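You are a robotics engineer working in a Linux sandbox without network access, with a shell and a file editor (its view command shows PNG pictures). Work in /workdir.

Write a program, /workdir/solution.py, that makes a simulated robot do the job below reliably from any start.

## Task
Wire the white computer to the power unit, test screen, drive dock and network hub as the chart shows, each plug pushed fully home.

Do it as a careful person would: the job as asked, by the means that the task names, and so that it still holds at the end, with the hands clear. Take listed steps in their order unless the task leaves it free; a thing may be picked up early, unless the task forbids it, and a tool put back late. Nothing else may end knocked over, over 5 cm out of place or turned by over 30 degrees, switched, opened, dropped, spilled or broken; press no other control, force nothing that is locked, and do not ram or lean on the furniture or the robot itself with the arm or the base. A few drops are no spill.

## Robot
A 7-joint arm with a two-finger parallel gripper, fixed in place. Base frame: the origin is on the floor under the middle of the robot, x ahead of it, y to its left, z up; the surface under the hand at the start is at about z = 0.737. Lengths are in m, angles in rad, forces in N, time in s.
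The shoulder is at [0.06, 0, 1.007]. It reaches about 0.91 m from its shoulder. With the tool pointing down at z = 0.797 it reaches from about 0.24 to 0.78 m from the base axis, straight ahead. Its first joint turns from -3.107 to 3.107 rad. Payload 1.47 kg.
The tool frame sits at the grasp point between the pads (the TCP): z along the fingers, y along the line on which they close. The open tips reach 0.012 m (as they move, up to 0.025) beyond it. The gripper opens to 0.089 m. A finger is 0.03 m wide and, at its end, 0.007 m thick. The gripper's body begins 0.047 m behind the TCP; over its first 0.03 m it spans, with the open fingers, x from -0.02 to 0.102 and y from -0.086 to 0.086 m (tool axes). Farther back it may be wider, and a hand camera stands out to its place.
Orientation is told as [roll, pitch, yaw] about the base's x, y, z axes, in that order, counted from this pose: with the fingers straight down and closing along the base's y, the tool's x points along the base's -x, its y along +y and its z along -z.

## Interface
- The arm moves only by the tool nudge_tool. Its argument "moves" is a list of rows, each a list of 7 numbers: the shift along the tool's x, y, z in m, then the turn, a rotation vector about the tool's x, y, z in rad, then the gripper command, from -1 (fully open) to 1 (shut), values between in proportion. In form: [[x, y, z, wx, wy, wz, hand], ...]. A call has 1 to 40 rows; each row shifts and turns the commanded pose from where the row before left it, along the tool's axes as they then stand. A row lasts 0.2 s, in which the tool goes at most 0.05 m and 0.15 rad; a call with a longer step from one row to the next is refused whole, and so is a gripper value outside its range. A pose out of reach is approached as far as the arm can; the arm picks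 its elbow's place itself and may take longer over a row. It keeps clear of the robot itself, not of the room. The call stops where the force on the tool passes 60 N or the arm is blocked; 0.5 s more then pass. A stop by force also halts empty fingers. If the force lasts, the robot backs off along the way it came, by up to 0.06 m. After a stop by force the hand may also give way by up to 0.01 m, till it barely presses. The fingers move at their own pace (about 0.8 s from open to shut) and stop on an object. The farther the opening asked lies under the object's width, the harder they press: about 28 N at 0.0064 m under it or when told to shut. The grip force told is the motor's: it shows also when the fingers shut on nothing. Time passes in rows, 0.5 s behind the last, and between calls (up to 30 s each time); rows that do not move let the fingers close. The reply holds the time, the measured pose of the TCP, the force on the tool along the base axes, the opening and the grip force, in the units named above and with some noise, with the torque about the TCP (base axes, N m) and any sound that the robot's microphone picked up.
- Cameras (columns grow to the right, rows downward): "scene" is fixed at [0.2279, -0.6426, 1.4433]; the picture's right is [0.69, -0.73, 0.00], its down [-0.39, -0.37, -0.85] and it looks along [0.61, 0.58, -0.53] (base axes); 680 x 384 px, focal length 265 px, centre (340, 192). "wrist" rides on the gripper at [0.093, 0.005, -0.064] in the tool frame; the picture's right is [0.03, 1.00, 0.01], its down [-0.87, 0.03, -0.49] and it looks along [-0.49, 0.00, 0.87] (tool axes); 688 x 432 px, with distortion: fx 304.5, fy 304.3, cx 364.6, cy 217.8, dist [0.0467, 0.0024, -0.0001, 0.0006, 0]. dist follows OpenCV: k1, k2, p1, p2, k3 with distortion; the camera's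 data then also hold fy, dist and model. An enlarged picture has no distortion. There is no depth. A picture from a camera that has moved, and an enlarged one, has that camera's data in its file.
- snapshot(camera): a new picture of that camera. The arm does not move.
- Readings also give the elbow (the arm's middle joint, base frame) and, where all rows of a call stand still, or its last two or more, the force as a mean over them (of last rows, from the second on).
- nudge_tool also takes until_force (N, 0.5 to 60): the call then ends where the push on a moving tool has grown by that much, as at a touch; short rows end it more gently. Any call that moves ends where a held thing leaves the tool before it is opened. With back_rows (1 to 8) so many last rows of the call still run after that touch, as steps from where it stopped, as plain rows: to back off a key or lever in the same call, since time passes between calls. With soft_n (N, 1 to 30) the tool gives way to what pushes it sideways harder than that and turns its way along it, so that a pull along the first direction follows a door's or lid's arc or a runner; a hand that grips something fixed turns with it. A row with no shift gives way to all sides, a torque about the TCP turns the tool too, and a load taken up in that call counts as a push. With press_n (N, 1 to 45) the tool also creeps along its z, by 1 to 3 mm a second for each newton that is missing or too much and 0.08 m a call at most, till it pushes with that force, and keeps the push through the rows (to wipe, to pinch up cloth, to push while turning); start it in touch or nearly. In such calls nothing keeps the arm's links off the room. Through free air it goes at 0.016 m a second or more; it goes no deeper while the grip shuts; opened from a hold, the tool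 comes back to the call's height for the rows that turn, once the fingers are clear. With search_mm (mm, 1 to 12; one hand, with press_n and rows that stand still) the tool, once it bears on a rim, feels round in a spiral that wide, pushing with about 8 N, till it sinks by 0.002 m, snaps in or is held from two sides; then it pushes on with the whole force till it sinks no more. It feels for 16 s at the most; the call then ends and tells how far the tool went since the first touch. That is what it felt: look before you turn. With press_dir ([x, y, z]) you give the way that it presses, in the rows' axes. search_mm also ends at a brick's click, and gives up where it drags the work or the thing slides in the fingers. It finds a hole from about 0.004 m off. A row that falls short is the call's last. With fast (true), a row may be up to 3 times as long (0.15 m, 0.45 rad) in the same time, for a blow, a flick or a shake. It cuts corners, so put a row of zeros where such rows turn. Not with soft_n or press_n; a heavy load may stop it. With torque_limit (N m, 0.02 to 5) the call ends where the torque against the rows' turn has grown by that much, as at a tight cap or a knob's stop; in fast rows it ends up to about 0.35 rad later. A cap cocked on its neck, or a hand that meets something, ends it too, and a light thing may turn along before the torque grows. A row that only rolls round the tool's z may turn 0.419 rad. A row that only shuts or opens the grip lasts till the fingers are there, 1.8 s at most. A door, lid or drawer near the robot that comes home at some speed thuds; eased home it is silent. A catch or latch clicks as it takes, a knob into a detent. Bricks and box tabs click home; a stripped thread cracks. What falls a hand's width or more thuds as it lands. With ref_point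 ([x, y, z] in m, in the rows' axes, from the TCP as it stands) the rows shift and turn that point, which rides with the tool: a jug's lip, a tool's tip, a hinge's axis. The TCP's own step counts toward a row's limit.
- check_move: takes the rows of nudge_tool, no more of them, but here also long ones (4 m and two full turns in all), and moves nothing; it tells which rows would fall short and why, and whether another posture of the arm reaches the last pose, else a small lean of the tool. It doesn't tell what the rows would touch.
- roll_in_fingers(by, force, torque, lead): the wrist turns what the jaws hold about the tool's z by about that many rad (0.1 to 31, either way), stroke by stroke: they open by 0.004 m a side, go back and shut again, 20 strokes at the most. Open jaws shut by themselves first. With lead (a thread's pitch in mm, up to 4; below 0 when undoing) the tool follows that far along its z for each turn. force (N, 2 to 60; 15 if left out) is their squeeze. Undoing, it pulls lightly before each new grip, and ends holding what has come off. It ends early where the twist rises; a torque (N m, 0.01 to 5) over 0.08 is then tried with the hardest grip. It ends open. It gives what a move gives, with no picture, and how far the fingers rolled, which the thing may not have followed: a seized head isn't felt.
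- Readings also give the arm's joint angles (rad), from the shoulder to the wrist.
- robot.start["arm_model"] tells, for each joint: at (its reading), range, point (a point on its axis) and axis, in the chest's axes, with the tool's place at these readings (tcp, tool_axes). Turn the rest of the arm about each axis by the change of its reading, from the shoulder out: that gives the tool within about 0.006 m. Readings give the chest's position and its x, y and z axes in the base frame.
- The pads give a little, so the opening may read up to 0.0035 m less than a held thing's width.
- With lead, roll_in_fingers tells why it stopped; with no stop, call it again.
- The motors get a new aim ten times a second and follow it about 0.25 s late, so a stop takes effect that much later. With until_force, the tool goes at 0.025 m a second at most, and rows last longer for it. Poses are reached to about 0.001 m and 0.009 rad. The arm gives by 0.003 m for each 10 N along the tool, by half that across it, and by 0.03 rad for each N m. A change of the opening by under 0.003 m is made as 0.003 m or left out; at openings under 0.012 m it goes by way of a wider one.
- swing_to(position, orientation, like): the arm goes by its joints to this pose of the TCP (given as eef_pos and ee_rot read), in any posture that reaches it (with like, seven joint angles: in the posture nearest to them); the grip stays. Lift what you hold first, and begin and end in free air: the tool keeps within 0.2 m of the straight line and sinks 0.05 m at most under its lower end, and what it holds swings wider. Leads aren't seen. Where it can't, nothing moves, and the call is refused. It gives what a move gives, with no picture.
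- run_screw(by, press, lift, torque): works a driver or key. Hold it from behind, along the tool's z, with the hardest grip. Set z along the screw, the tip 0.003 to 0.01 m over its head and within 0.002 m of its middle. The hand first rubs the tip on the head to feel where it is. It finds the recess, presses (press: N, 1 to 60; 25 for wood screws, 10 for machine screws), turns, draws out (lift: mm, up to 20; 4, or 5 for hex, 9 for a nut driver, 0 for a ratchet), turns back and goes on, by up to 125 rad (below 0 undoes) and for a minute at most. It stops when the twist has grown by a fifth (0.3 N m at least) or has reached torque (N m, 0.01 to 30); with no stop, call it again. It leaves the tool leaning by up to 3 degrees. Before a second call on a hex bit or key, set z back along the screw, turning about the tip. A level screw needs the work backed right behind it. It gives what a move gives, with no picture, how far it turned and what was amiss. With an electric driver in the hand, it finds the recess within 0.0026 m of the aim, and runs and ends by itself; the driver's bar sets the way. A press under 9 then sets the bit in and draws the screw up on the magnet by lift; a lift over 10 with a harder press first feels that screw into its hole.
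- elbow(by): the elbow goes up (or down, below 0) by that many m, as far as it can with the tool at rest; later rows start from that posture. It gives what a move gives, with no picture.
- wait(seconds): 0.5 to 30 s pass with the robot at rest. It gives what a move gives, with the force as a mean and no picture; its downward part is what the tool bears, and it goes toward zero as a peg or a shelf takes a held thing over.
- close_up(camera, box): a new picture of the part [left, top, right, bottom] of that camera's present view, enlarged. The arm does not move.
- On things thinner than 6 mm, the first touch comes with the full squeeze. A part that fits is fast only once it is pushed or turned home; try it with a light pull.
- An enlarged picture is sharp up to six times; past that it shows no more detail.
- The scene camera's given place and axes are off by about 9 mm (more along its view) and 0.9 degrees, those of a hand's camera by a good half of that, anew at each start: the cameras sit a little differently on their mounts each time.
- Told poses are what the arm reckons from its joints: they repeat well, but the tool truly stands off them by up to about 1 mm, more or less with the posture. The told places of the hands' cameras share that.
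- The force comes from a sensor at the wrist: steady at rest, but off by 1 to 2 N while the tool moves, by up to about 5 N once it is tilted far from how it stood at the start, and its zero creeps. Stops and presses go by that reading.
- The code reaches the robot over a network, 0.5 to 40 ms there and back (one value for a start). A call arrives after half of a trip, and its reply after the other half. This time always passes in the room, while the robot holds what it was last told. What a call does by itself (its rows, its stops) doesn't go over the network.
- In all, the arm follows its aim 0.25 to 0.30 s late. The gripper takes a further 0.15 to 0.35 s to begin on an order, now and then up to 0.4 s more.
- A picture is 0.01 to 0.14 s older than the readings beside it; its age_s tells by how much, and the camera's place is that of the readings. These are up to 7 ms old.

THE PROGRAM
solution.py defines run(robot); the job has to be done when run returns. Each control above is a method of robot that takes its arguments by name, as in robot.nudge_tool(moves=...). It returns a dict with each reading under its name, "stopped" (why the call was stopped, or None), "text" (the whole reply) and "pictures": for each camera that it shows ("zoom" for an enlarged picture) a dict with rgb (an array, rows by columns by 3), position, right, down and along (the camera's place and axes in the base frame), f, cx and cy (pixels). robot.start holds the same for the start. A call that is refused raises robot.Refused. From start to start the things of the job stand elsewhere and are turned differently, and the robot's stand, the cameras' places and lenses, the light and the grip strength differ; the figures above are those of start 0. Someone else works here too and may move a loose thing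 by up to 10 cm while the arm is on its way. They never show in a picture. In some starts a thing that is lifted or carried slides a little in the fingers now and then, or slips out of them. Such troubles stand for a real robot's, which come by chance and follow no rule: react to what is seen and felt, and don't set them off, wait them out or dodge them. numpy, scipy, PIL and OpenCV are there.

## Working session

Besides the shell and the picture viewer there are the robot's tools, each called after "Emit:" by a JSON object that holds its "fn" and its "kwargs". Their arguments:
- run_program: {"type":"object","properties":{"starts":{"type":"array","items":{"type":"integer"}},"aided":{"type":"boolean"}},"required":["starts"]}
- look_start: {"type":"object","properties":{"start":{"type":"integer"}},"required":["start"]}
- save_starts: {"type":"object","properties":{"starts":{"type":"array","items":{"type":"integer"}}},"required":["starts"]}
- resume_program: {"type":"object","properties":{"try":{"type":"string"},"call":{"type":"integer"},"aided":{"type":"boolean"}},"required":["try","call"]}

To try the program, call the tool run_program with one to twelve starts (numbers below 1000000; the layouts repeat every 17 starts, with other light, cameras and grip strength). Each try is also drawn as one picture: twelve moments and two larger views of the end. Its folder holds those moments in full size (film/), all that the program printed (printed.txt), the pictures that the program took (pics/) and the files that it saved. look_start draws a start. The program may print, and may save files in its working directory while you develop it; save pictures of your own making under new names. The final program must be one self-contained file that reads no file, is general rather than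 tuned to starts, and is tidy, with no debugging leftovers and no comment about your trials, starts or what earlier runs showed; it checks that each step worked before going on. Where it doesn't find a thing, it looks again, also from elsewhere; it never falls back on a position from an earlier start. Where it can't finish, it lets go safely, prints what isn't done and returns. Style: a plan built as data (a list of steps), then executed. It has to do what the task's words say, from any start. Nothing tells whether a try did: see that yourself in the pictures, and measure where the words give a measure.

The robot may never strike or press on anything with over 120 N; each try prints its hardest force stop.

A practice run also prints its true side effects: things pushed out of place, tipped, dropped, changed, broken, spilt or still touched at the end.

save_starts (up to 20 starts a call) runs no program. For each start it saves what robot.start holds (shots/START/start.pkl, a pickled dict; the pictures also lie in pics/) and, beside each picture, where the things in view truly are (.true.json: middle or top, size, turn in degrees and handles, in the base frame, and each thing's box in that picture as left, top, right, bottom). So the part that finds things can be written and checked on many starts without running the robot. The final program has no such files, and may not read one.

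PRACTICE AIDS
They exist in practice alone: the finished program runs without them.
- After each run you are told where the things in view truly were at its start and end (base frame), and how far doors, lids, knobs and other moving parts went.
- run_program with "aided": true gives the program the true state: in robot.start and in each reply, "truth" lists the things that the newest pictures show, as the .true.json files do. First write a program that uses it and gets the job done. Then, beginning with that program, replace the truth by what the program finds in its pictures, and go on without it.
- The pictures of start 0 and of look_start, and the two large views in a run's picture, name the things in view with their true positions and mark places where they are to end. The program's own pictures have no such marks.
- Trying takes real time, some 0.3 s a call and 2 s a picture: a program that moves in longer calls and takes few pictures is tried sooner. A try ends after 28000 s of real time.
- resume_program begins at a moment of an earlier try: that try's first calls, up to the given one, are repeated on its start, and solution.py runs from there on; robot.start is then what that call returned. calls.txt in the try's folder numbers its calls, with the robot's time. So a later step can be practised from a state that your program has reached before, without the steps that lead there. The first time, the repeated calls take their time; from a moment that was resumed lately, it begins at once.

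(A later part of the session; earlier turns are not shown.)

View /workdir/view/m.png

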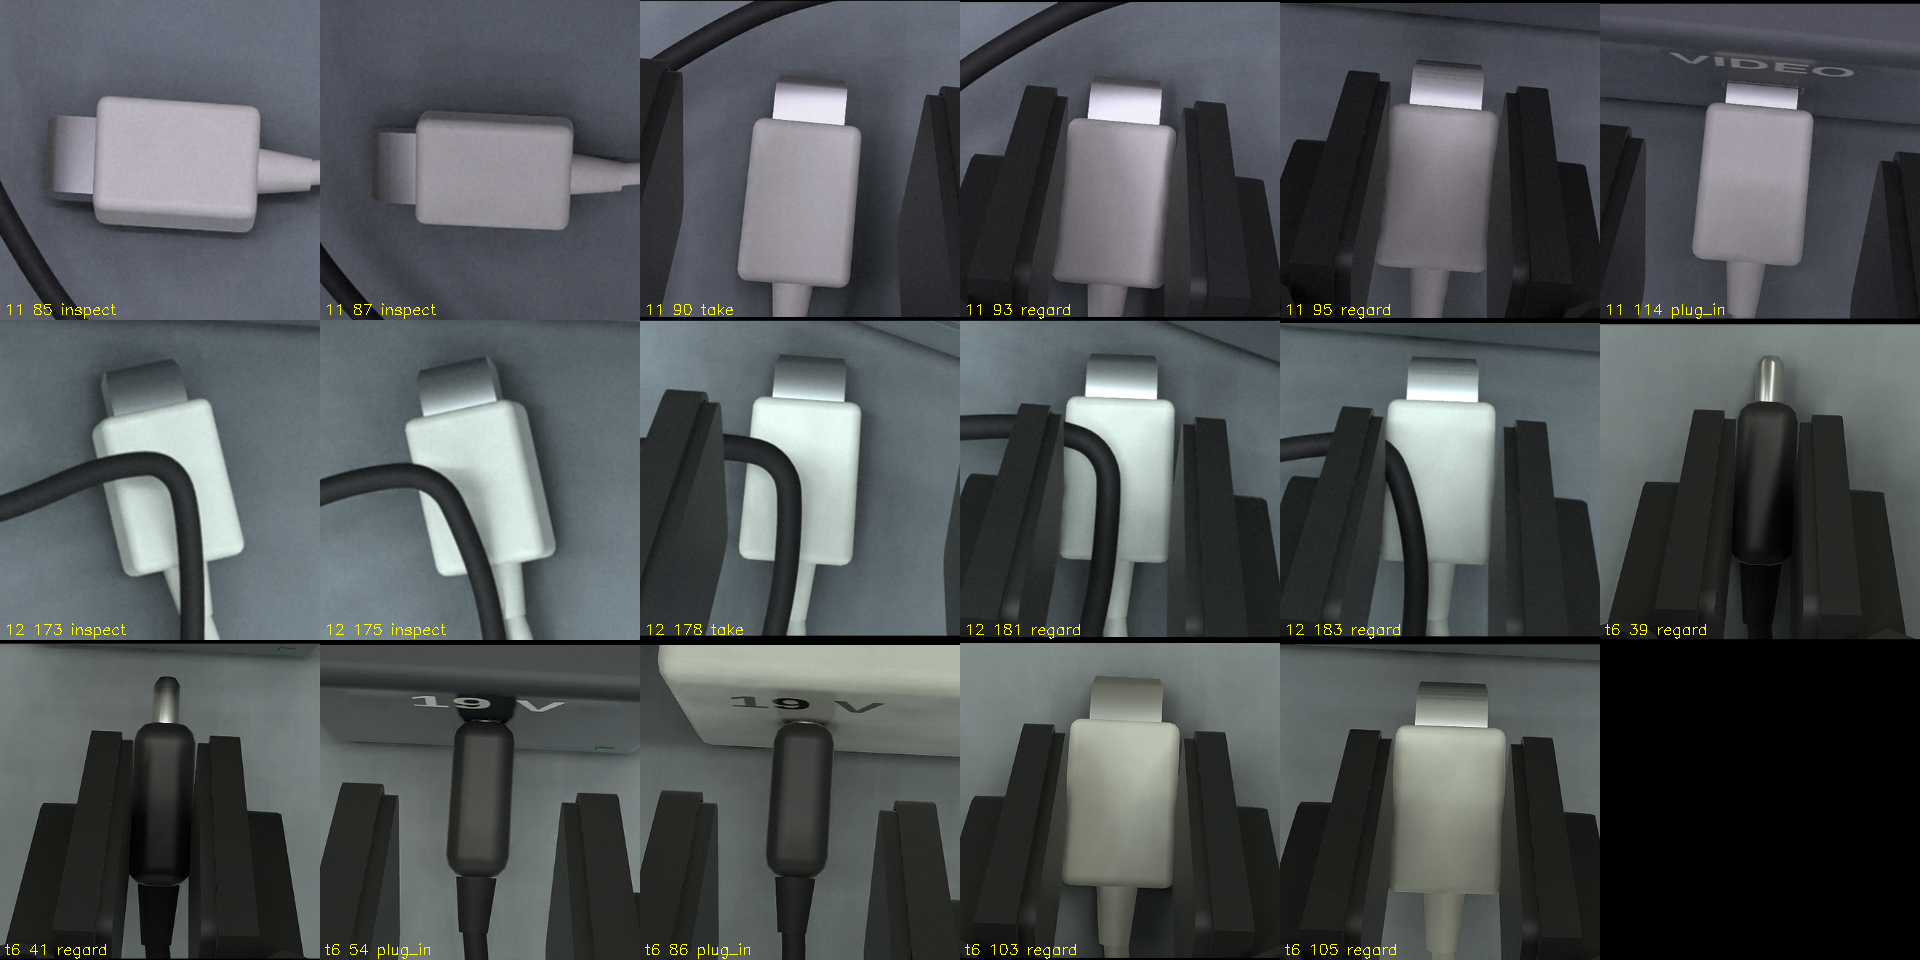

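```bash
cd /workdir && wc -l src/* && cat src/10_head.py src/20_arm.py
```

```text
   90 src/10_head.py
  192 src/20_arm.py
  189 src/30_row.py
  159 src/40_leads.py
   59 src/50_hand.py
  222 src/60_wire.py
   12 src/70_plan.py
   55 src/dev.py
  978 total
"""Wires the computer to the power unit, test screen, drive dock and network hub as the chart shows.

Once the row of units is found, all work is done in the bench frame: its origin is on the bench
under the middle of the computer's face, x points into the units, y to the left and z up.
A hand pose is [x, y, z, heading, lean, roll]: the fingers lean towards the heading, with the
camera on that side, and roll turns the hand about the heading.
"""
import itertools
from collections import Counter, namedtuple

import cv2
import numpy as np
from scipy import ndimage, sparse
from scipy.optimize import least_squares
from scipy.sparse.csgraph import dijkstra
from scipy.spatial.transform import Rotation

X, Y, Z = np.eye(3)

# The equipment's own build. Where it stands is found anew in each run.
Lead = namedtuple("Lead", "name width height corner tip hole cord")
BLACK = Lead("black power lead", 0.012, 0.012, 0.004, (0.0095, 0.0055, 0.0055), (0.0067, 0.0067), 0.36)
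WHITE = Lead("white video lead", 0.021, 0.011, 0.002, (0.009, 0.014, 0.0045), (0.0152, 0.0057), 0.29)
BLUE = Lead("blue USB lead", 0.017, 0.010, 0.002, (0.009, 0.012, 0.0045), (0.0132, 0.0057), 0.28)
YELLOW = Lead("yellow network lead", 0.015, 0.013, 0.002, (0.013, 0.0117, 0.008), (0.0129, 0.0092), 0.36)
LEADS = (BLACK, WHITE, BLUE, YELLOW)
PLUG_LENGTH, RELIEF_LENGTH, CORD_WIDTH = 0.030, 0.010, 0.0045

SOCKETS = {  # the lead that fits, and the place along the row
    "power 19 V": (BLACK, 0.320), "screen VIDEO": (WHITE, 0.200),
    "computer 19 V": (BLACK, 0.092), "computer VIDEO": (WHITE, 0.048),
    "computer USB 1": (BLUE, 0.0), "computer USB 2": (BLUE, -0.046),
    "computer NET": (YELLOW, -0.092), "dock USB": (BLUE, -0.182),
    "hub A": (YELLOW, -0.263), "hub B": (YELLOW, -0.305), "hub C": (YELLOW, -0.347),
}
SOCKET_HEIGHT, UNIT_HEIGHT = 0.036, 0.070
UNITS = (  # depth, right edge, left edge, colour against the bench's
    (0.095, 0.285, 0.355, (0.5, 0.5, 0.5)), (0.070, 0.145, 0.255, (0.7, 0.7, 0.7)),
    (0.100, -0.116, 0.116, (1.4, 1.4, 1.3)), (0.085, -0.218, -0.146, (1.0, 0.45, 0.45)),
    (0.075, -0.366, -0.244, (0.45, 0.6, 0.85)),
)
KEEP_OUT = (  # low and high corners of where the hand must not go
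    ((0.0, -0.368, 0.0), (0.10, 0.357, UNIT_HEIGHT)),  # the units
    ((0.050, 0.135, 0.0), (0.09, 0.265, 0.150)),  # the screen's panel
    ((0.043, -0.220, 0.0), (0.065, -0.144, 0.125)),  # the drive in the dock
    ((0.11, -1.0, 0.0), (1.0, 1.0, 0.20)), ((0.16, -1.0, 0.0), (1.0, 1.0, 0.32)),  # things behind
    ((-0.27, 0.46, 0.0), (1.0, 1.0, 0.19)), ((-0.27, -1.0, 0.0), (1.0, -0.46, 0.19)),  # next benches
)
BENCH_FRONT, BENCH_RIGHT, BENCH_LEFT = -0.260, -0.404, 0.396
ROUGH_BENCH_HEIGHT = 0.737
FULL_OPENING = 0.0889
FINGER_CORNER = np.array([-0.015, 0.0, 0.025])  # lowest edge of the leaning fingers, tool axes


class Setback(Exception):
    """A step did not work out; it may be tried again."""


def wrap(angle):
    return (angle + np.pi) % (2 * np.pi) - np.pi


def level(heading):
    return np.array([np.cos(heading), np.sin(heading), 0.0])


def about_z(angle):
    return Rotation.from_rotvec(angle * Z).as_matrix()


def hand_axes(pose):
    heading, lean, roll = pose[3:]
    return Rotation.from_euler("ZXY", [heading, roll, -lean]).as_matrix() * [1, -1, -1]


def shifted(pose, shift):
    return np.r_[pose[:3] + shift, pose[3:]]


def ticks(low, high, step):
    return low + step * np.arange(round((high - low) / step) + 1)


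def around(half, step):
    return step * np.arange(-round(half / step), round(half / step) + 1)


def sheet(origin, down, right, rows, columns):
    """A grid of points on a plane, laid out like a picture."""
    return origin + rows[:, None, None] * down + columns[None, :, None] * right
def corrected(place, axes, rates, frame, errors):
    """Takes a told pose to the bench frame, allowing for the offsets of the joints' readings."""
    slip = rates @ errors[6:]
    back = about_z(-frame[3])
    return back @ (place + slip[:3] - frame[:3]), back @ Rotation.from_rotvec(slip[3:]).as_matrix() @ axes


def mounted(place, axes, errors):
    """Allows for how the camera sits on its mount."""
    return place + axes @ errors[:3], axes @ Rotation.from_rotvec(errors[3:6]).as_matrix()


class View:
    """A picture of the hand's camera, with the camera's pose in the bench frame."""

    def __init__(self, picture, rates, frame, errors):
        self.picture = picture
        self.rgb = np.asarray(picture["rgb"], np.float32)
        axes = Rotation.from_matrix(np.column_stack([picture["right"], picture["down"], picture["along"]]))
        self.told = np.array(picture["position"], float), axes.as_matrix(), rates
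        self.correct(frame, errors)

    def correct(self, frame, errors):
        self.place, self.axes = mounted(*corrected(*self.told, frame, errors), errors)

    def project(self, points):
        lens = self.picture
        local = (points - self.place) @ self.axes
        flat = local[..., :2] / np.maximum(local[..., 2:], 1e-3)
        if "dist" in lens:
            square = (flat ** 2).sum(-1, keepdims=True).clip(0, 3)
            flat = flat * (1 + lens["dist"][0] * square + lens["dist"][1] * square ** 2)
        return flat * [lens["f"], lens.get("fy", lens["f"])] + [lens["cx"], lens["cy"]]

    def cast(self, points, height):
        """Where the lines of sight through the points meet a level plane."""
        rays = points - self.place
        return self.place + rays * (height - self.place[2]) / rays[..., 2:]

    def shows(self, points):
        pixels = self.project(points)
        return ((pixels > 0) & (pixels < np.array(self.rgb.shape[1::-1]) - 1)).all(-1)

    def sample(self, grid):
        pixels = self.project(grid).astype(np.float32)
        return cv2.remap(self.rgb, pixels, None, cv2.INTER_LINEAR, borderMode=cv2.BORDER_REPLICATE)

    def pixel_size(self, point):
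        return np.linalg.norm(point - self.place) / self.picture["f"]


class Arm:
    """The robot, driven and read in the bench frame."""

    def __init__(self, robot):
        self.robot = robot
        self.reading = robot.start
        self.frame = np.array([0.0, 0.0, ROUGH_BENCH_HEIGHT, 0.0])  # origin and turn in the base frame
        self.errors = np.zeros(13)  # shift and turn of the camera on its mount, offsets of the joints
        self.opening = FULL_OPENING
        self.aim = np.zeros(6)
        self.aim = self.pose()
        self.lens = self._view(robot.start["pictures"]["wrist"])
        axes = hand_axes(self.aim)
        self.mount = axes.T @ (self.lens.place - self.aim[:3]), axes.T @ self.lens.axes

    def set_frame(self, frame):
        place = about_z(self.frame[3]) @ self.aim[:3] + self.frame[:3] - frame[:3]
        self.aim = np.r_[about_z(-frame[3]) @ place, self.aim[3] + self.frame[3] - frame[3], self.aim[4:]]
        self.frame = np.array(frame)

    def _chain(self, joints, point):
        """The tool's place and axes at these joint angles, and how each joint moves a point on it."""
        model = self.robot.start["arm_model"]
        turn, shift, rates = np.eye(3), np.array(self.robot.start["chest position"]), []
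        for pivot, hinge, angle in zip(model["point"], np.array(model["axis"]), np.subtract(joints, model["at"])):
            centre = turn @ pivot + shift
            rates.append(np.r_[np.cross(turn @ hinge, point - centre), turn @ hinge])
            turn = turn @ Rotation.from_rotvec(hinge * angle).as_matrix()
            shift = centre - turn @ pivot
        return turn @ model["tcp"] + shift, turn @ np.transpose(model["tool_axes"]), np.transpose(rates)

    def pose(self):
        place = np.array(self.reading["eef_pos"])
        axes = Rotation.from_euler("xyz", self.reading["ee_rot"]).as_matrix() * [-1, -1, 1]
        rates = self._chain(self.reading["joint angles"], place)[2]
        place, axes = corrected(place, axes, rates, self.frame, self.errors)
        heading, roll, tilt = Rotation.from_matrix(axes).as_euler("ZXY")
        return np.r_[place, self.aim[3] + wrap(heading - self.aim[3]), -tilt, roll]

    def force(self):
        return about_z(-self.frame[3]) @ self.reading.get("mean force", self.reading["contact_force"])

    def grip_width(self):
        return self.reading["grip_width"]

    def _path(self, poses, step, turn):
        path = [self.aim]
        for pose in poses:
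            change = pose - path[-1]
            count = int(max(np.linalg.norm(change[:3]) / step, np.linalg.norm(change[3:]) / turn)) + 1
            path.extend(np.linspace(path[-1], pose, count + 1)[1:])
        return path

    def _rows(self, path):
        grip = float(np.clip(1 - 2 * self.opening / FULL_OPENING, -1, 1))
        rows = []
        for before, after in zip(path, path[1:]):
            back = hand_axes(before).T
            turn = Rotation.from_matrix(back @ hand_axes(after)).as_rotvec()
            rows.append(np.r_[back @ (after - before)[:3], turn, grip].tolist())
        return rows

    def move(self, *poses, step=0.04, rest=0, **options):
        """Goes through the poses and rests for some rows; tells whether it got there."""
        path = self._path(poses, step, 0.14)
        path += path[-1:] * rest
        for first in range(0, len(path) - 1, 40):
            part = path[first:first + 41]
            self.reading = self.robot.nudge_tool(moves=self._rows(part), **options)
            self.aim = part[-1]
            if self.reading["stopped"] or any("out of reach" in key for key in self.reading):
                self.aim = self.pose()
                return False
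        return True

    def can_move(self, *poses):
        rows = self._rows(self._path(poses, 0.2, 0.5))
        try:
            return "would fall short" not in self.robot.check_move(moves=rows)
        except self.robot.Refused:
            return False

    def grip(self, opening):
        self.opening = opening
        self.move(rest=1)

    def _posture(self, place, axes):
        """Joint angles that reach a base frame pose with the elbow up and the wrist unwound."""
        joints = np.array([np.arctan2(place[1], place[0]), -0.3, 0.0, 1.8, 0.0, 1.1, 0.0])
        freedom = np.array([1, 1, 0.02, 1, 1, 1, 1])
        for _ in range(40):
            tool, tool_axes, rates = self._chain(joints, place)
            twist = Rotation.from_matrix(axes @ tool_axes.T).as_rotvec()
            change = freedom * (rates.T @ np.linalg.solve(
                rates * freedom @ rates.T + 1e-4 * np.eye(6), np.r_[place - tool, twist]))
            joints += change / max(1, abs(change).max() / 0.3)
        return joints

    def swing(self, pose):
        """Goes to a pose high above the bench, and into a relaxed posture."""
        turn = about_z(self.frame[3])
        place, axes = turn @ pose[:3] + self.frame[:3], turn @ hand_axes(pose)
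        joints = self._posture(place, axes)
        if abs(joints - self.reading["joint angles"]).max() > 0.3:
            try:
                self.reading = self.robot.swing_to(
                    position=place.tolist(), like=joints.tolist(),
                    orientation=Rotation.from_matrix(axes * [-1, 1, -1]).as_euler("xyz").tolist())
                self.aim = pose
                if self.reading["stopped"]:
                    self.aim = self.pose()
            except self.robot.Refused:
                log('swing refused')  #D
                pass
        self.move(pose, rest=1)

    def unwind(self):
        """Turns the upright hand to the middle of the last joint's range."""
        self.move(self.aim + [0, 0, 0, self.reading["joint angles"][6], 0, 0])
        self.aim = np.r_[self.aim[:3], wrap(self.aim[3]), self.aim[4:]]

    def camera(self, pose):
        """The camera's place and axes with the hand at a pose."""
        place, axes = self.mount
        hand = hand_axes(pose)
        return mounted(pose[:3] + hand @ place, hand @ axes, self.errors)

    def _view(self, picture):
        rates = self._chain(self.reading["joint angles"], np.array(picture["position"]))[2]
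        return View(picture, rates, self.frame, self.errors)

    def look(self, point=None, width=None):
        """A picture of the whole view, or one enlarged to about that width around a point."""
        if point is None:
            return self._view(self.robot.snapshot(camera="wrist")["pictures"]["wrist"])
        self.lens.place, self.lens.axes = self.camera(self.pose())
        full = np.array(self.lens.rgb.shape[1::-1])
        size = full * np.clip(width / self.lens.pixel_size(point) / full[0], 1 / 6, 0.9)
        corner = np.clip(self.lens.project(point) - size / 2, 0, full - size)
        box = np.r_[corner, corner + size].round().astype(int).tolist()
        return self._view(self.robot.close_up(camera="wrist", box=box)["pictures"]["zoom"])
```

```bash
cd /workdir && cat src/40_leads.py src/50_hand.py
```

```text
def ramp(values, low, high):
    return np.clip((values - low) / (high - low), 0, 1)


def plug_axes(plug):
    """A plug's pose is [x, y, z, heading, pitch, roll] of its body's middle; its x runs to the tip."""
    heading, pitch, roll = plug[3:6]
    return Rotation.from_euler("ZYX", [heading, -pitch, roll]).as_matrix()


class TopView:
    """Where each lead's colour shows on the bench, from pictures taken at one place."""

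    CELL, HEIGHT = 0.001, 0.005

    def __init__(self, *views):
        self.view = views[0]
        self.grid = sheet(self.HEIGHT * Z, X, Y, ticks(BENCH_FRONT, -0.002, self.CELL),
                          ticks(BENCH_RIGHT, BENCH_LEFT, self.CELL))
        self.seen = np.zeros(self.grid.shape[:2], bool)
        contrast = np.zeros(self.grid.shape, np.float32)
        for view in views:
            shown = view.shows(self.grid)
            if shown.any():
                colours = np.log(view.sample(self.grid) + 5)
                colours[~shown] = np.median(colours[shown], axis=0)
                bench = ndimage.median_filter(colours[::4, ::4], size=(15, 25, 1))
                contrast[shown] = (colours - cv2.resize(bench, shown.shape[::-1]))[shown]
                self.seen |= shown
        red, green, blue = cv2.split(cv2.GaussianBlur(contrast, (0, 0), 0.6))
        tint, tone = (red + green) / 2 - blue, (red + green + blue) / 3
        self.tint, self.tone = tint, tone  #D
        grey = ramp(abs(tint), 0.35, 0.2)
        self.masks = {YELLOW: ramp(tint, 0.35, 0.7), BLUE: ramp(tint, -0.2, -0.45),
                      WHITE: ramp(tone, 0.12, 0.27) * grey,
                      BLACK: ndimage.grey_closing(ramp(tone, -0.3, -0.6), 5) * grey * (tone < 0.1)}

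    def cells(self, points):
        """Row and column at which points in space are seen."""
        cells = (self.view.cast(points, self.HEIGHT) - self.grid[0, 0])[..., :2] / self.CELL
        return np.moveaxis(cells, -1, 0)

    def shows(self, lead, points):
        return ndimage.map_coordinates(self.masks[lead], self.cells(points), order=1)

    def plugs(self, lead):
        """The poses of the lead's plugs: patches of a body's size with a cord behind and none ahead."""
        across, along = np.meshgrid(around(0.04, self.CELL), around(0.04, self.CELL))
        headings = np.linspace(-np.pi, np.pi, 48, endpoint=False)
        end, side = PLUG_LENGTH / 2, lead.width / 2
        scores = []
        for heading in headings:
            ahead = along * np.cos(heading) + across * np.sin(heading)
            aside = abs(across * np.cos(heading) - along * np.sin(heading))
            body = abs(ahead) < end
            parts = ((0.8, body & (aside > 0.0038) & (aside < side)), (0.2, body & (aside < 0.0038)),
                     (-0.3, body & (aside > side + 0.002) & (aside < side + 0.006)),
                     (-0.3, (abs(abs(ahead) - end - 0.005) < 0.003) & (abs(aside - 0.008) < 0.003)),
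                     (0.25, (abs(ahead + end + 0.011) < 0.009) & (aside < 0.002)),
                     (-0.25, (abs(ahead - end - 0.016) < 0.005) & (aside < 0.003)))
            kernel = np.float32(sum(weight * part / part.sum() for weight, part in parts))
            scores.append(cv2.filter2D(self.masks[lead], -1, kernel, borderType=cv2.BORDER_CONSTANT))
        score, best = np.max(scores, axis=0), np.argmax(scores, axis=0)
        found = []
        LAST['plugs'] = []  #D
        while len(found) < 5 and score.max() > 0.55:
            cell = np.unravel_index(score.argmax(), score.shape)
            LAST['plugs'].append(score.max())  #D
            found.append(np.r_[self.view.cast(self.grid[cell], lead.height / 2), headings[best[cell]], 0.0, 0.0])
            score[np.linalg.norm(self.grid - self.grid[cell], axis=-1) < 0.028] = 0
        return found

    def others(self, lead):
        """Where the other leads lie, less the thin shadows along this one."""
        own = ndimage.maximum_filter(self.masks[lead], 7) > 0.5
        masks = [(self.masks[other] > 0.6) & ~(own & (other == BLACK)) for other in LEADS if other != lead]
        labels, count = ndimage.label(ndimage.binary_opening(np.any(masks, axis=0), np.ones((2, 2))))
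        return (np.bincount(labels.ravel()) > 40)[labels] & (labels > 0)

    def cord(self, lead, start, stop=None):
        """Points 1 cm apart along the lead's cord from start to stop, or as far as it can be followed."""
        own = self.masks[lead][::2, ::2]
        covered = ndimage.maximum_filter(self.others(lead) | ~self.seen, 5, mode="constant", cval=1)[::2, ::2]
        cost = np.minimum(1 + 40 * (1 - ndimage.uniform_filter(own, 2)) ** 2, np.where(covered, 5, 41)).ravel()
        index = np.arange(own.size).reshape(own.shape)
        steps = ((index[1:], index[:-1], 1), (index[:, 1:], index[:, :-1], 1),
                 (index[1:, 1:], index[:-1, :-1], 1.4), (index[1:, :-1], index[:-1, 1:], 1.4))
        graph = sum(sparse.csr_matrix((length * (cost[one] + cost[other]).ravel(), (one.ravel(), other.ravel())),
                                      shape=(own.size, own.size)) for one, other, length in steps)
        places = self.grid[::2, ::2].reshape(-1, 3)

        def nearest(point):
            return np.linalg.norm(places - self.view.cast(point, self.HEIGHT), axis=1).argmin()

        distance, previous = dijkstra(graph, directed=False, indices=nearest(start), return_predecessors=True)
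        if stop is None:
            path = [np.argmax(distance * (own.ravel() > 0.8) * (distance < 3 * lead.cord / self.CELL))]
        else:
            path = [nearest(stop)]
        while previous[path[-1]] >= 0:
            path.append(previous[path[-1]])
        line = ndimage.gaussian_filter1d(places[path[::-1]], 2, axis=0, mode="nearest")
        run = np.r_[0, np.linalg.norm(np.diff(line, axis=0), axis=1).cumsum()]
        line = np.transpose([np.interp(ticks(0, run[-1], 0.01), run, values) for values in line.T])
        return self.view.cast(line, CORD_WIDTH / 2)


def outline(view, lead, plug):
    """Points on the core of the rounded body that give its outline in a view, and the outward ways."""
    half = np.array([PLUG_LENGTH, lead.width, lead.height]) / 2 - lead.corner
    corners = half * np.array(list(itertools.product((-1, 1), repeat=3)))
    pixels = view.project(plug[:3] + corners @ plug_axes(plug).T)
    hull = cv2.convexHull(np.float32(pixels), returnPoints=False).ravel()
    points, normals = [], []
    for start, stop in zip(hull, np.roll(hull, -1)):
        run = pixels[stop] - pixels[start]
        count = int(np.linalg.norm(run) * view.pixel_size(plug[:3]) / 0.001)
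        for share in (np.arange(count) + 0.5) / max(count, 1):
            point = corners[start] + share * (corners[stop] - corners[start])
            if point[0] > -half[0] or abs(point[1]) > 0.0045:  # the cord leaves at the back
                points.append(point)
                normals.append(np.array([run[1], -run[0]]) / np.linalg.norm(run))
    return np.array(points), np.array(normals)


def fit_plug(views, lead, guess, spread):
    """Fits a plug's pose to its outlines; gives the pose and the share of the outline that agrees."""
    weights = {YELLOW: (0.3, 0.3, -0.6), BLUE: (-0.5, -0.5, 1.0), WHITE: (0.3, 0.3, 0.4), BLACK: (-0.35, -0.35, -0.3)}
    spread = np.r_[spread, 0.0002]
    state = prior = np.r_[guess, 0.0]  # the last entry is how much wider the plug looks than it is

    def rim(state, view, points, normals):
        places = state[:3] + points @ plug_axes(state).T
        scale = view.picture["f"] / ((places - view.place) @ view.axes[:, 2])
        return view.project(places) + normals * ((lead.corner + state[6]) * scale)[:, None], scale

    def misfit(state):
        errors = []
        for view, points, normals, found in edges:
            pixels, scale = rim(state, view, points, normals)
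            errors.extend(((pixels - found) * normals).sum(-1) / scale / 0.0002)
        return np.r_[errors, (state - prior) / spread]

    for reach in (0.005, 0.003, 0.0015, 0.0008):
        edges, total = [], 0
        for view in views:
            points, normals = outline(view, lead, state)
            pixels, scale = rim(state, view, points, normals)
            offsets = around(reach + 0.0004, 0.00005)
            lines = pixels[:, None] + normals[:, None] * np.outer(scale, offsets)[..., None]
            likeness = cv2.GaussianBlur(np.log(view.rgb + 12) @ np.float32(weights[lead]), (0, 0), 1.0)
            profiles = cv2.remap(likeness, np.float32(lines), None, cv2.INTER_LINEAR, borderMode=cv2.BORDER_REPLICATE)
            drop = -ndimage.gaussian_filter1d(profiles, 3, order=1) * 20 * (abs(offsets) < reach)
            best, clear = drop.argmax(-1), drop.max(-1) > 0.2
            edges.append((view, points[clear], normals[clear], lines[np.arange(len(lines)), best][clear]))
            total += len(points)
        state = least_squares(misfit, state, x_scale=spread, loss="cauchy", f_scale=reach / 0.0006).x
    LAST['edges'] = edges; LAST['rims'] = [rim(state, v, *outline(v, lead, state))[0] for v in views]; LAST['bias'] = state[6]  #D
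    return state[:6], (abs(misfit(state)[:-7]) < 2).sum() / total
def hand_surface(opening):
    """Points on boxes around the fingers, knuckles, gripper body, camera and wrist, in tool axes."""
    half = opening / 2
    boxes = (((-0.015, half, -0.005), (0.015, half + 0.008, 0.025)),
             ((-0.015, half, -0.030), (0.015, half + 0.022, -0.005)),
             ((-0.020, 0.0, -0.080), (0.020, half + 0.047, -0.030)),
             ((-0.038, 0.0, -0.190), (0.038, 0.065, -0.075)),
             ((0.020, 0.0, -0.110), (0.115, 0.05, -0.047)),
             ((-0.060, 0.0, -0.300), (0.060, 0.06, -0.190)))
    points = np.concatenate([list(itertools.product(*np.linspace(low, high, 4).T)) for low, high in boxes])
    return np.r_[points, points * [1, -1, 1]]


def finger_sweep(width, opening):
    """Points that the fingertips pass through as they close on a thing of that width, in tool axes."""
    sides = ticks(width / 2 + 0.002, opening / 2 + 0.008, 0.001)
    return np.array(list(itertools.product(around(0.016, 0.002), np.r_[sides, -sides], ticks(0.009, 0.025, 0.002))))


def pinch_pose(corner, heading, lean):
    """The hand pose that puts the fingers' lowest edge at a place."""
    pose = np.r_[corner, heading, lean, 0.0]
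    return shifted(pose, -hand_axes(pose) @ FINGER_CORNER)


def grasp_pose(plug, lead, lean):
    """The hand pose that takes a plug by its sides, with the fingers short of the body's front."""
    ahead = PLUG_LENGTH / 2 - 0.003 - 0.03 * np.cos(lean - plug[4])
    corner = plug[:3] + plug_axes(plug)[:, 0] * min(ahead, -0.002) - (lead.height / 2 - 0.001) * Z
    corner[2] = max(corner[2], 0.001)
    return pinch_pose(corner, plug[3], lean)


class Hold:
    """How a plug sits in the fingers."""

    def __init__(self, pose, plug):
        self.offset = hand_axes(pose).T @ (plug[:3] - pose[:3])
        self.lean = pose[4] - plug[4]  # of the hand, when the plug is level

    def plug(self, pose):
        return np.r_[pose[:3] + hand_axes(pose) @ self.offset, pose[3], pose[4] - self.lean, pose[5]]

    def pose(self, place, heading=0.0):
        """The hand pose that holds the plug level with its middle at a place."""
        pose = np.r_[place, heading, self.lean, 0.0]
        return shifted(pose, -hand_axes(pose) @ self.offset)


def trail(line, shifts):
    """Where a chain of points comes to lie when its first is drawn along each of the shifts."""
    links = np.linalg.norm(np.diff(line, axis=0), axis=1)
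    chains = np.repeat(line[:, None], len(shifts), axis=1)
    for _ in range(20):
        chains[0] += shifts / 20
        for leader, follower, link in zip(chains, chains[1:], links):
            gap = leader - follower
            follower += gap * np.maximum(0, 1 - link / (np.linalg.norm(gap, axis=1, keepdims=True) + 1e-9))
    return chains
```

```bash
cd /workdir && cat src/60_wire.py src/70_plan.py src/dev.py
```

```text
CARRY_HEIGHT = 0.062
SEAT = -PLUG_LENGTH / 2 * X  # a plug's middle from its socket, when it is home


class Wirer:
    """Takes up the leads and plugs them in."""

    def __init__(self, bench):
        self.bench = bench
        self.arm = bench.arm

    def clearance(self, poses, opening):
        """The least distance of the hand from the units and the plugs in them, over some poses."""
        boxes = list(KEEP_OUT)
        for name in self.bench.plugged:
            lead, socket = SOCKETS[name][0], self.bench.sockets[name]
            half = np.array([0.0, lead.width, lead.height]) / 2
            boxes.append((socket - half - (PLUG_LENGTH + RELIEF_LENGTH) * X, socket + half))
        low, high = np.moveaxis(boxes, 1, 0)
        surface = hand_surface(opening)
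        points = np.concatenate([pose[:3] + surface @ hand_axes(pose).T for pose in poses])[:, None]
        return np.maximum(low - points, points - high).max(-1).min()

    def rise(self, y=0.0):
        """Takes the empty hand up to where it sees the whole bench."""
        arm = self.arm
        if arm.aim[2] < 0.12:
            arm.move(np.r_[arm.aim[:2], 0.12, arm.aim[3:]], step=0.03)
        if arm.aim[2] < 0.26:
            arm.move(np.r_[-0.17, arm.aim[1].clip(-0.25, 0.25), 0.28, arm.aim[3], 0.2, 0.0])
        pose = np.array([-0.2, y, 0.45, 0.0, 0.38, 0.0])
        right = arm.camera(pose)[1][:, 0]
        pose[3] = -np.arctan2(right[0], -right[1])
        arm.move(pose)
        arm.swing(pose)

    def survey(self, y):
        self.rise(y)
        return TopView(*[self.arm.look(np.array([-0.13, side, 0.0]), 0.62) for side in (-0.2, 0.2)])

    def loose_plugs(self, top, lead):
        taken = [self.bench.sockets[name] for name in self.bench.plugged if SOCKETS[name][0] == lead]
        plugs = [plug for plug in top.plugs(lead)
                 if all(np.linalg.norm(top.view.cast(socket + SEAT, plug[2]) - plug[:3]) > 0.02 for socket in taken)]
        log('loose', np.round(LAST['plugs'], 2), [p[[0, 1, 3]].round(3) for p in plugs])  #D
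        return plugs[:2 - len(taken)]

    def inspect(self, lead, plug):
        """Looks at a loose plug from both sides; gives its pose and the top views around it."""
        arm = self.arm
        across = 0.07 * level(plug[3] + np.pi / 2)
        middle = np.array([min(plug[0], -0.02 - abs(across[0])), plug[1].clip(-0.3, 0.27), 0.235])
        views = []
        for eye in (middle + across, middle - across):
            pose = np.r_[eye, 0.0, np.clip(0.5 + (plug[0] - eye[0]) / eye[2], 0.2, 0.6), 0.0]
            arm.move(shifted(pose, eye - arm.camera(pose)[0]), rest=2)
            views.append(arm.look(plug[:3], 0.15))
        lying, _ = fit_plug(views, lead, plug, [0.004, 0.004, 0.002, 0.15, 0.02, 0.02])
        plug, share = fit_plug(views, lead, lying, [0.002, 0.002, 0.002, 0.1, 0.1, 0.1])
        log('inspect', plug, share, LAST['bias'], versus(lead, plug))  #D
        if share < 0.35:
            raise Setback("the plug was not made out from close by")
        return plug, [TopView(view) for view in views]

    @staticmethod
    def crowding(tops, masks, points):
        """How many of the points lie in another lead in every view."""
        return np.all([ndimage.map_coordinates(mask, top.cells(points), order=0)
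                       for top, mask in zip(tops, masks)], axis=0).sum()

    def grasps(self, lead, plug, tops):
        """The hand poses and openings with which a plug can be taken, best first."""
        masks = [top.others(lead) for top in tops]
        for top, mask in zip(tops, masks):  # its own shiny tip is no other lead
            tip = top.view.cast(plug[:3] + (PLUG_LENGTH + lead.tip[0]) / 2 * plug_axes(plug)[:, 0], top.HEIGHT)
            mask &= np.linalg.norm(top.grid - tip, axis=-1) > 0.01
        face = sheet(plug[:3] + lead.height / 2 * Z, *plug_axes(plug).T[:2],
                     around(PLUG_LENGTH / 2 - 0.002, 0.001), around(lead.width / 2 - 0.002, 0.001))
        if max(self.crowding([top], [mask], face) for top, mask in zip(tops, masks)) > 15:
            log('covered')  #D
            return []
        found = []
        for lean, spare in itertools.product((0.8, 0.95, 0.65, 1.05, 0.45, 0.2), (0.012, 0.006)):
            pose, opening = grasp_pose(plug, lead, lean), lead.width + spare
            sweep = pose[:3] + finger_sweep(lead.width, opening) @ hand_axes(pose).T
            if self.clearance([pose], opening) > 0.003 and not self.crowding(tops, masks, sweep[sweep[:, 2] < 0.009]):
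                found.append((pose, opening))
        return found

    @staticmethod
    def turned(start, stop):
        """Poses from one to another; a wide turn is made with the hand near upright, to spare the wrist."""
        if abs(stop[3] - start[3]) < 0.7:
            return [stop]
        between = [start + share * (stop - start) for share in (0.15, 0.85)]
        return [np.r_[pose[:4], min(pose[4], 0.35), 0.0] for pose in between] + [stop]

    def route(self, grasp, opening, goal):
        """Ways to a grasp and on from it to a goal that the arm can follow, or None."""
        above = np.r_[grasp[:2], 0.11, grasp[3:]]
        lifted = shifted(grasp, (CARRY_HEIGHT - 0.006) * Z)
        over = np.r_[min(goal[0], -0.075), goal[1], lifted[2], goal[3:]]
        if self.clearance([above, lifted], opening) < 0.003:
            return None
        for approach in (self.turned(self.arm.aim, above), [above]):
            for carry in (self.turned(lifted, over), [over]):
                if (self.clearance(carry, opening) > 0.003
                        and self.arm.can_move(*approach, grasp, lifted, *carry, goal)):
                    return approach, [lifted, *carry]
        return None

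    def take(self, lead, plug, grasp, opening, approach):
        """Grips a plug after a last look at it."""
        arm = self.arm
        arm.opening = opening
        if not arm.move(*approach, shifted(grasp, 0.035 * Z), rest=2):
            raise Setback("the plug could not be reached")
        seen, share = fit_plug([arm.look(plug[:3], 0.1)], lead, plug, [0.002, 0.002, 1e-4, 0.05, 0.005, 0.005])
        log('hover', (seen - plug).round(4), share)  #D
        if share < 0.25 or np.linalg.norm((seen - plug)[:3]) > 0.003:
            raise Setback("the plug is no longer where it was")
        arm.aim = arm.pose()
        if not arm.move(grasp, step=0.005, until_force=6, rest=1):
            raise Setback("the fingers met something beside the plug")
        arm.grip(0.0)
        if abs(arm.grip_width() - lead.width + 0.0005) > 0.0015:
            raise Setback("the plug is not gripped by its sides")
        return self.regard(lead, Hold(arm.pose(), plug))

    def regard(self, lead, hold):
        """Looks how the plug sits in the fingers."""
        arm = self.arm
        plug = hold.plug(arm.pose())
        view = arm.look(plug[:3], 0.1)
        seen, share = fit_plug([view], lead, plug, [0.002, 0.002, 1e-4, 0.03, 0.005, 0.005])
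        log('regard', (about_z(-plug[3]) @ (seen - plug)[:3] * 1000).round(1), (seen - plug)[3:], share, versus(lead, seen))  #D
        return Hold(arm.pose(), seen)

    def push(self, lead, hold, socket):
        """Pushes the held plug into a socket, giving way sideways; tells whether it went home."""
        arm = self.arm
        home = hold.pose(socket + SEAT)
        arm.aim = arm.pose()
        arm.move(shifted(home, -(lead.tip[0] + 0.002) * X), step=0.004, rest=2)
        idle = arm.force()
        give, stride = np.zeros(3), 0.005
        for _ in range(24):
            arm.move(shifted(arm.aim, stride * X + give), step=0.002, rest=2)
            force = arm.force() - idle
            gap = (socket + SEAT - hold.plug(arm.pose())[:3])[0]
            log('push', ((hold.plug(arm.pose())[:3] - socket - SEAT) * 1000).round(1), force.round(1), arm.reading.get("heard"))  #D
            if "snap" in arm.reading["text"] or -force[0] > 48 or (-force[0] > 11 and gap > lead.tip[0] - 0.001):
                break
            give, stride = 0.00015 * force * (Y + Z), 0.003
        pose = arm.pose()
        arm.move(np.r_[pose[0] + 0.001, pose[1:3], arm.aim[3:]], step=0.005, rest=2)
        return gap < 0.003

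    def let_go(self, width):
        arm = self.arm
        arm.grip(width + 0.009)
        arm.move(shifted(arm.aim, 0.025 * (Z - hand_axes(arm.aim)[:, 2])), step=0.01)

    def plug_in(self, lead, hold, carry, name):
        arm, socket = self.arm, self.bench.sockets[name]
        ready = hold.pose(socket + SEAT - (lead.tip[0] + 0.012) * X)
        if not arm.move(*carry, np.r_[ready[:2], carry[-1][2] - 0.015, ready[3:]], ready, step=0.02, rest=2):
            raise Setback("the plug could not be carried to its socket")
        if arm.grip_width() < lead.width - 0.0025:
            raise Setback("the plug slipped out of the fingers")
        hold = self.regard(lead, hold)
        for offset in (0.0, 0.0015, -0.0015, 0.003, -0.003):
            if self.push(lead, hold, socket + offset * Z):
                break
            arm.move(ready, step=0.005, rest=2)
        else:
            raise Setback("the plug did not go in")
        self.let_go(lead.width)
        self.bench.plugged.add(name)
        arm.move(rest=1)
        plug = np.r_[socket + SEAT, 0, 0, 0]
        seen, share = fit_plug([arm.look(plug[:3], 0.1)], lead, plug, [0.004, 0.0005, 1e-4, 0.03, 0.005, 0.005])
        log('SEATED', name, ((seen - plug)[:3] * 1000).round(1), share, versus(lead, plug))  #D

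    def draw_out(self, lead, top, plugs):
        raise Setback("no plug can be taken")

    def advance(self, lead, names, y):
        """Plugs in one end of a lead, or moves the lead so that this can be done."""
        top = self.survey(y)
        free = [name for name in names if name not in self.bench.plugged]
        plugs = sorted(self.loose_plugs(top, lead), key=lambda plug: -plug[1])
        pairs = sorted(zip(plugs, free), key=lambda pair: -abs(SOCKETS[pair[1]][1]))
        for plug, name in pairs:
            side = 0.8 if name == names[0] else -0.8
            plug[3] = wrap(plug[3] - side) + side
            if max(self.clearance([grasp_pose(plug, lead, lean)], lead.width + 0.006) for lean in (0.2, 0.8, 1.05)) < 0:
                log('no room', name)  #D
                continue
            plug, tops = self.inspect(lead, plug)
            grasps = self.grasps(lead, plug, tops)
            log('grasps', name, [(float(g[4]), round(o, 3)) for g, o in grasps][:4])  #D
            for grasp, opening in grasps:
                route = self.route(grasp, opening, Hold(grasp, plug).pose(self.bench.sockets[name] + 0.008 * X))
                if route and self.clearance([Hold(grasp, plug).pose(self.bench.sockets[name] + SEAT)], opening) > 0.002:
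                    hold = self.take(lead, plug, grasp, opening, route[0])
                    self.plug_in(lead, hold, route[1], name)
                    return
        self.draw_out(lead, top, plugs)

    def connect(self, lead):
        names = self.bench.chart[lead]
        middle = np.sign(SOCKETS[names[0]][1] + SOCKETS[names[1]][1]) * 0.1
        for attempt in range(3):
            try:
                self.advance(lead, names, middle)
            except Setback as setback:
                log('SETBACK', lead.name, setback)  #D
                self.let_go(lead.width)
            if self.bench.plugged.issuperset(names):
                return
        raise Setback("not both plugs are in")
def run(robot):
    bench = Bench(Arm(robot))
    wirer = Wirer(bench)
    bench.find_units()
    bench.measure_sockets()
    bench.chart = bench.read_chart()
    for lead in LEADS:
        try:
            wirer.connect(lead)
        except Setback as setback:
            print(lead.name, setback)
    wirer.survey(0.0)
# ---- development aids
import pickle, time, sys
np.set_printoptions(precision=4, suppress=True, linewidth=220)
LAST = {}
LOGF = [None]
DEV = dict(call=0, arm=None, truth=None, views=[], t=0)
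def log(*a):
    a = [round(float(x), 4) if isinstance(x, (float, np.floating)) else x for x in a]
    if LOGF[0] is not False: print(f"[{DEV['call']} {DEV['t']}]", *a, file=LOGF[0] or sys.stdout, flush=True)
class Spy:
    def __init__(s, robot):
        s._r = robot; s.start = robot.start; s.Refused = robot.Refused
        LOGF[0] = open('log.txt', 'w')
    def __getattr__(s, name):
        def call(**k):
            DEV['call'] += 1
            try: r = getattr(s._r, name)(**k)
            except s.Refused as e:
                log('   REFUSED', name, str(e)[:200]); raise
            DEV['t'] = r.get('time_s', DEV['t'])
            if r.get('truth') and name in ('snapshot', 'close_up'): DEV['truth'] = r['truth']
            if name == 'check_move' and 'would fall short' in r: log('   short', str(r['would fall short'])[:160])
            return r
        return call
_move, _look, _init = Arm.move, Arm.look, Arm.__init__
def _dmove(s, *p, **k):
    ok = _move(s, *p, **k); r = s.reading
    log('   mv', sys._getframe(1).f_code.co_name, s.pose().round(4), 'err', ((s.pose() - (p[-1] if p else s.aim))[:3] * 1000).round(1), 'F', s.force().round(1), 'w', r['grip_width'], 'q', np.round(r['joint angles'], 1), '' if ok else 'STOP ' + str(r['stopped'])[:70], r.get('heard') or '')
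    return ok
def _dlook(s, *a):
    v = _look(s, *a)
    DEV['views'].append(dict(call=DEV['call'], by=sys._getframe(1).f_code.co_name, tag=DEV.get('tag'), frame=s.frame, errors=s.errors, rates=v.told[2], pose=s.pose(), aim=s.aim, opening=s.opening, width=s.grip_width(), truth=DEV['truth'], args=a, mount=s.mount,
                             plugged=set(DEV['bench'].plugged) if 'bench' in DEV else set(), sockets=dict(DEV['bench'].sockets) if 'bench' in DEV else None,
                             picture={k: x for k, x in v.picture.items() if k != 'rgb'}))
    pickle.dump(DEV['views'], open('views.pkl', 'wb'))
    return v
_binit = Bench.__init__
def _dbinit(s, *a):
    _binit(s, *a); DEV['bench'] = s
Arm.move, Arm.look, Bench.__init__ = _dmove, _dlook, _dbinit
def true_plugs(truth, frame, lead):
    """[(body centre, heading, tilt)] in the bench frame"""
    col = lead.name.split()[0]; out = []; B = about_z(-frame[3])
    for t in truth or []:
        if t['name'] == col + ' plug':
            c = B @ (np.array(t['centre']) - frame[:3]); h = np.radians(t['yaw'] + 90) - frame[3]
            out.append((c, wrap(h), t.get('tilt', 0)))
    return out
def versus(lead, plug, truth=None, frame=None):
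    """truth minus estimate, in the plug's heading frame (mm), heading (deg), tilt"""
    c = true_plugs(truth or DEV['truth'], DEV['bench'].arm.frame if frame is None else frame, lead)
    if not c: return ''
    p, h, t = min(c, key=lambda x: np.linalg.norm(x[0] - plug[:3]))
    d = about_z(-plug[3]) @ (p - plug[:3]) - (lead.tip[0] - RELIEF_LENGTH) / 2 * X
    return f'TRUE{(d * 1000).round(1)} {np.degrees(wrap(2 * (h - plug[3])) / 2):.0f} {t}'
```

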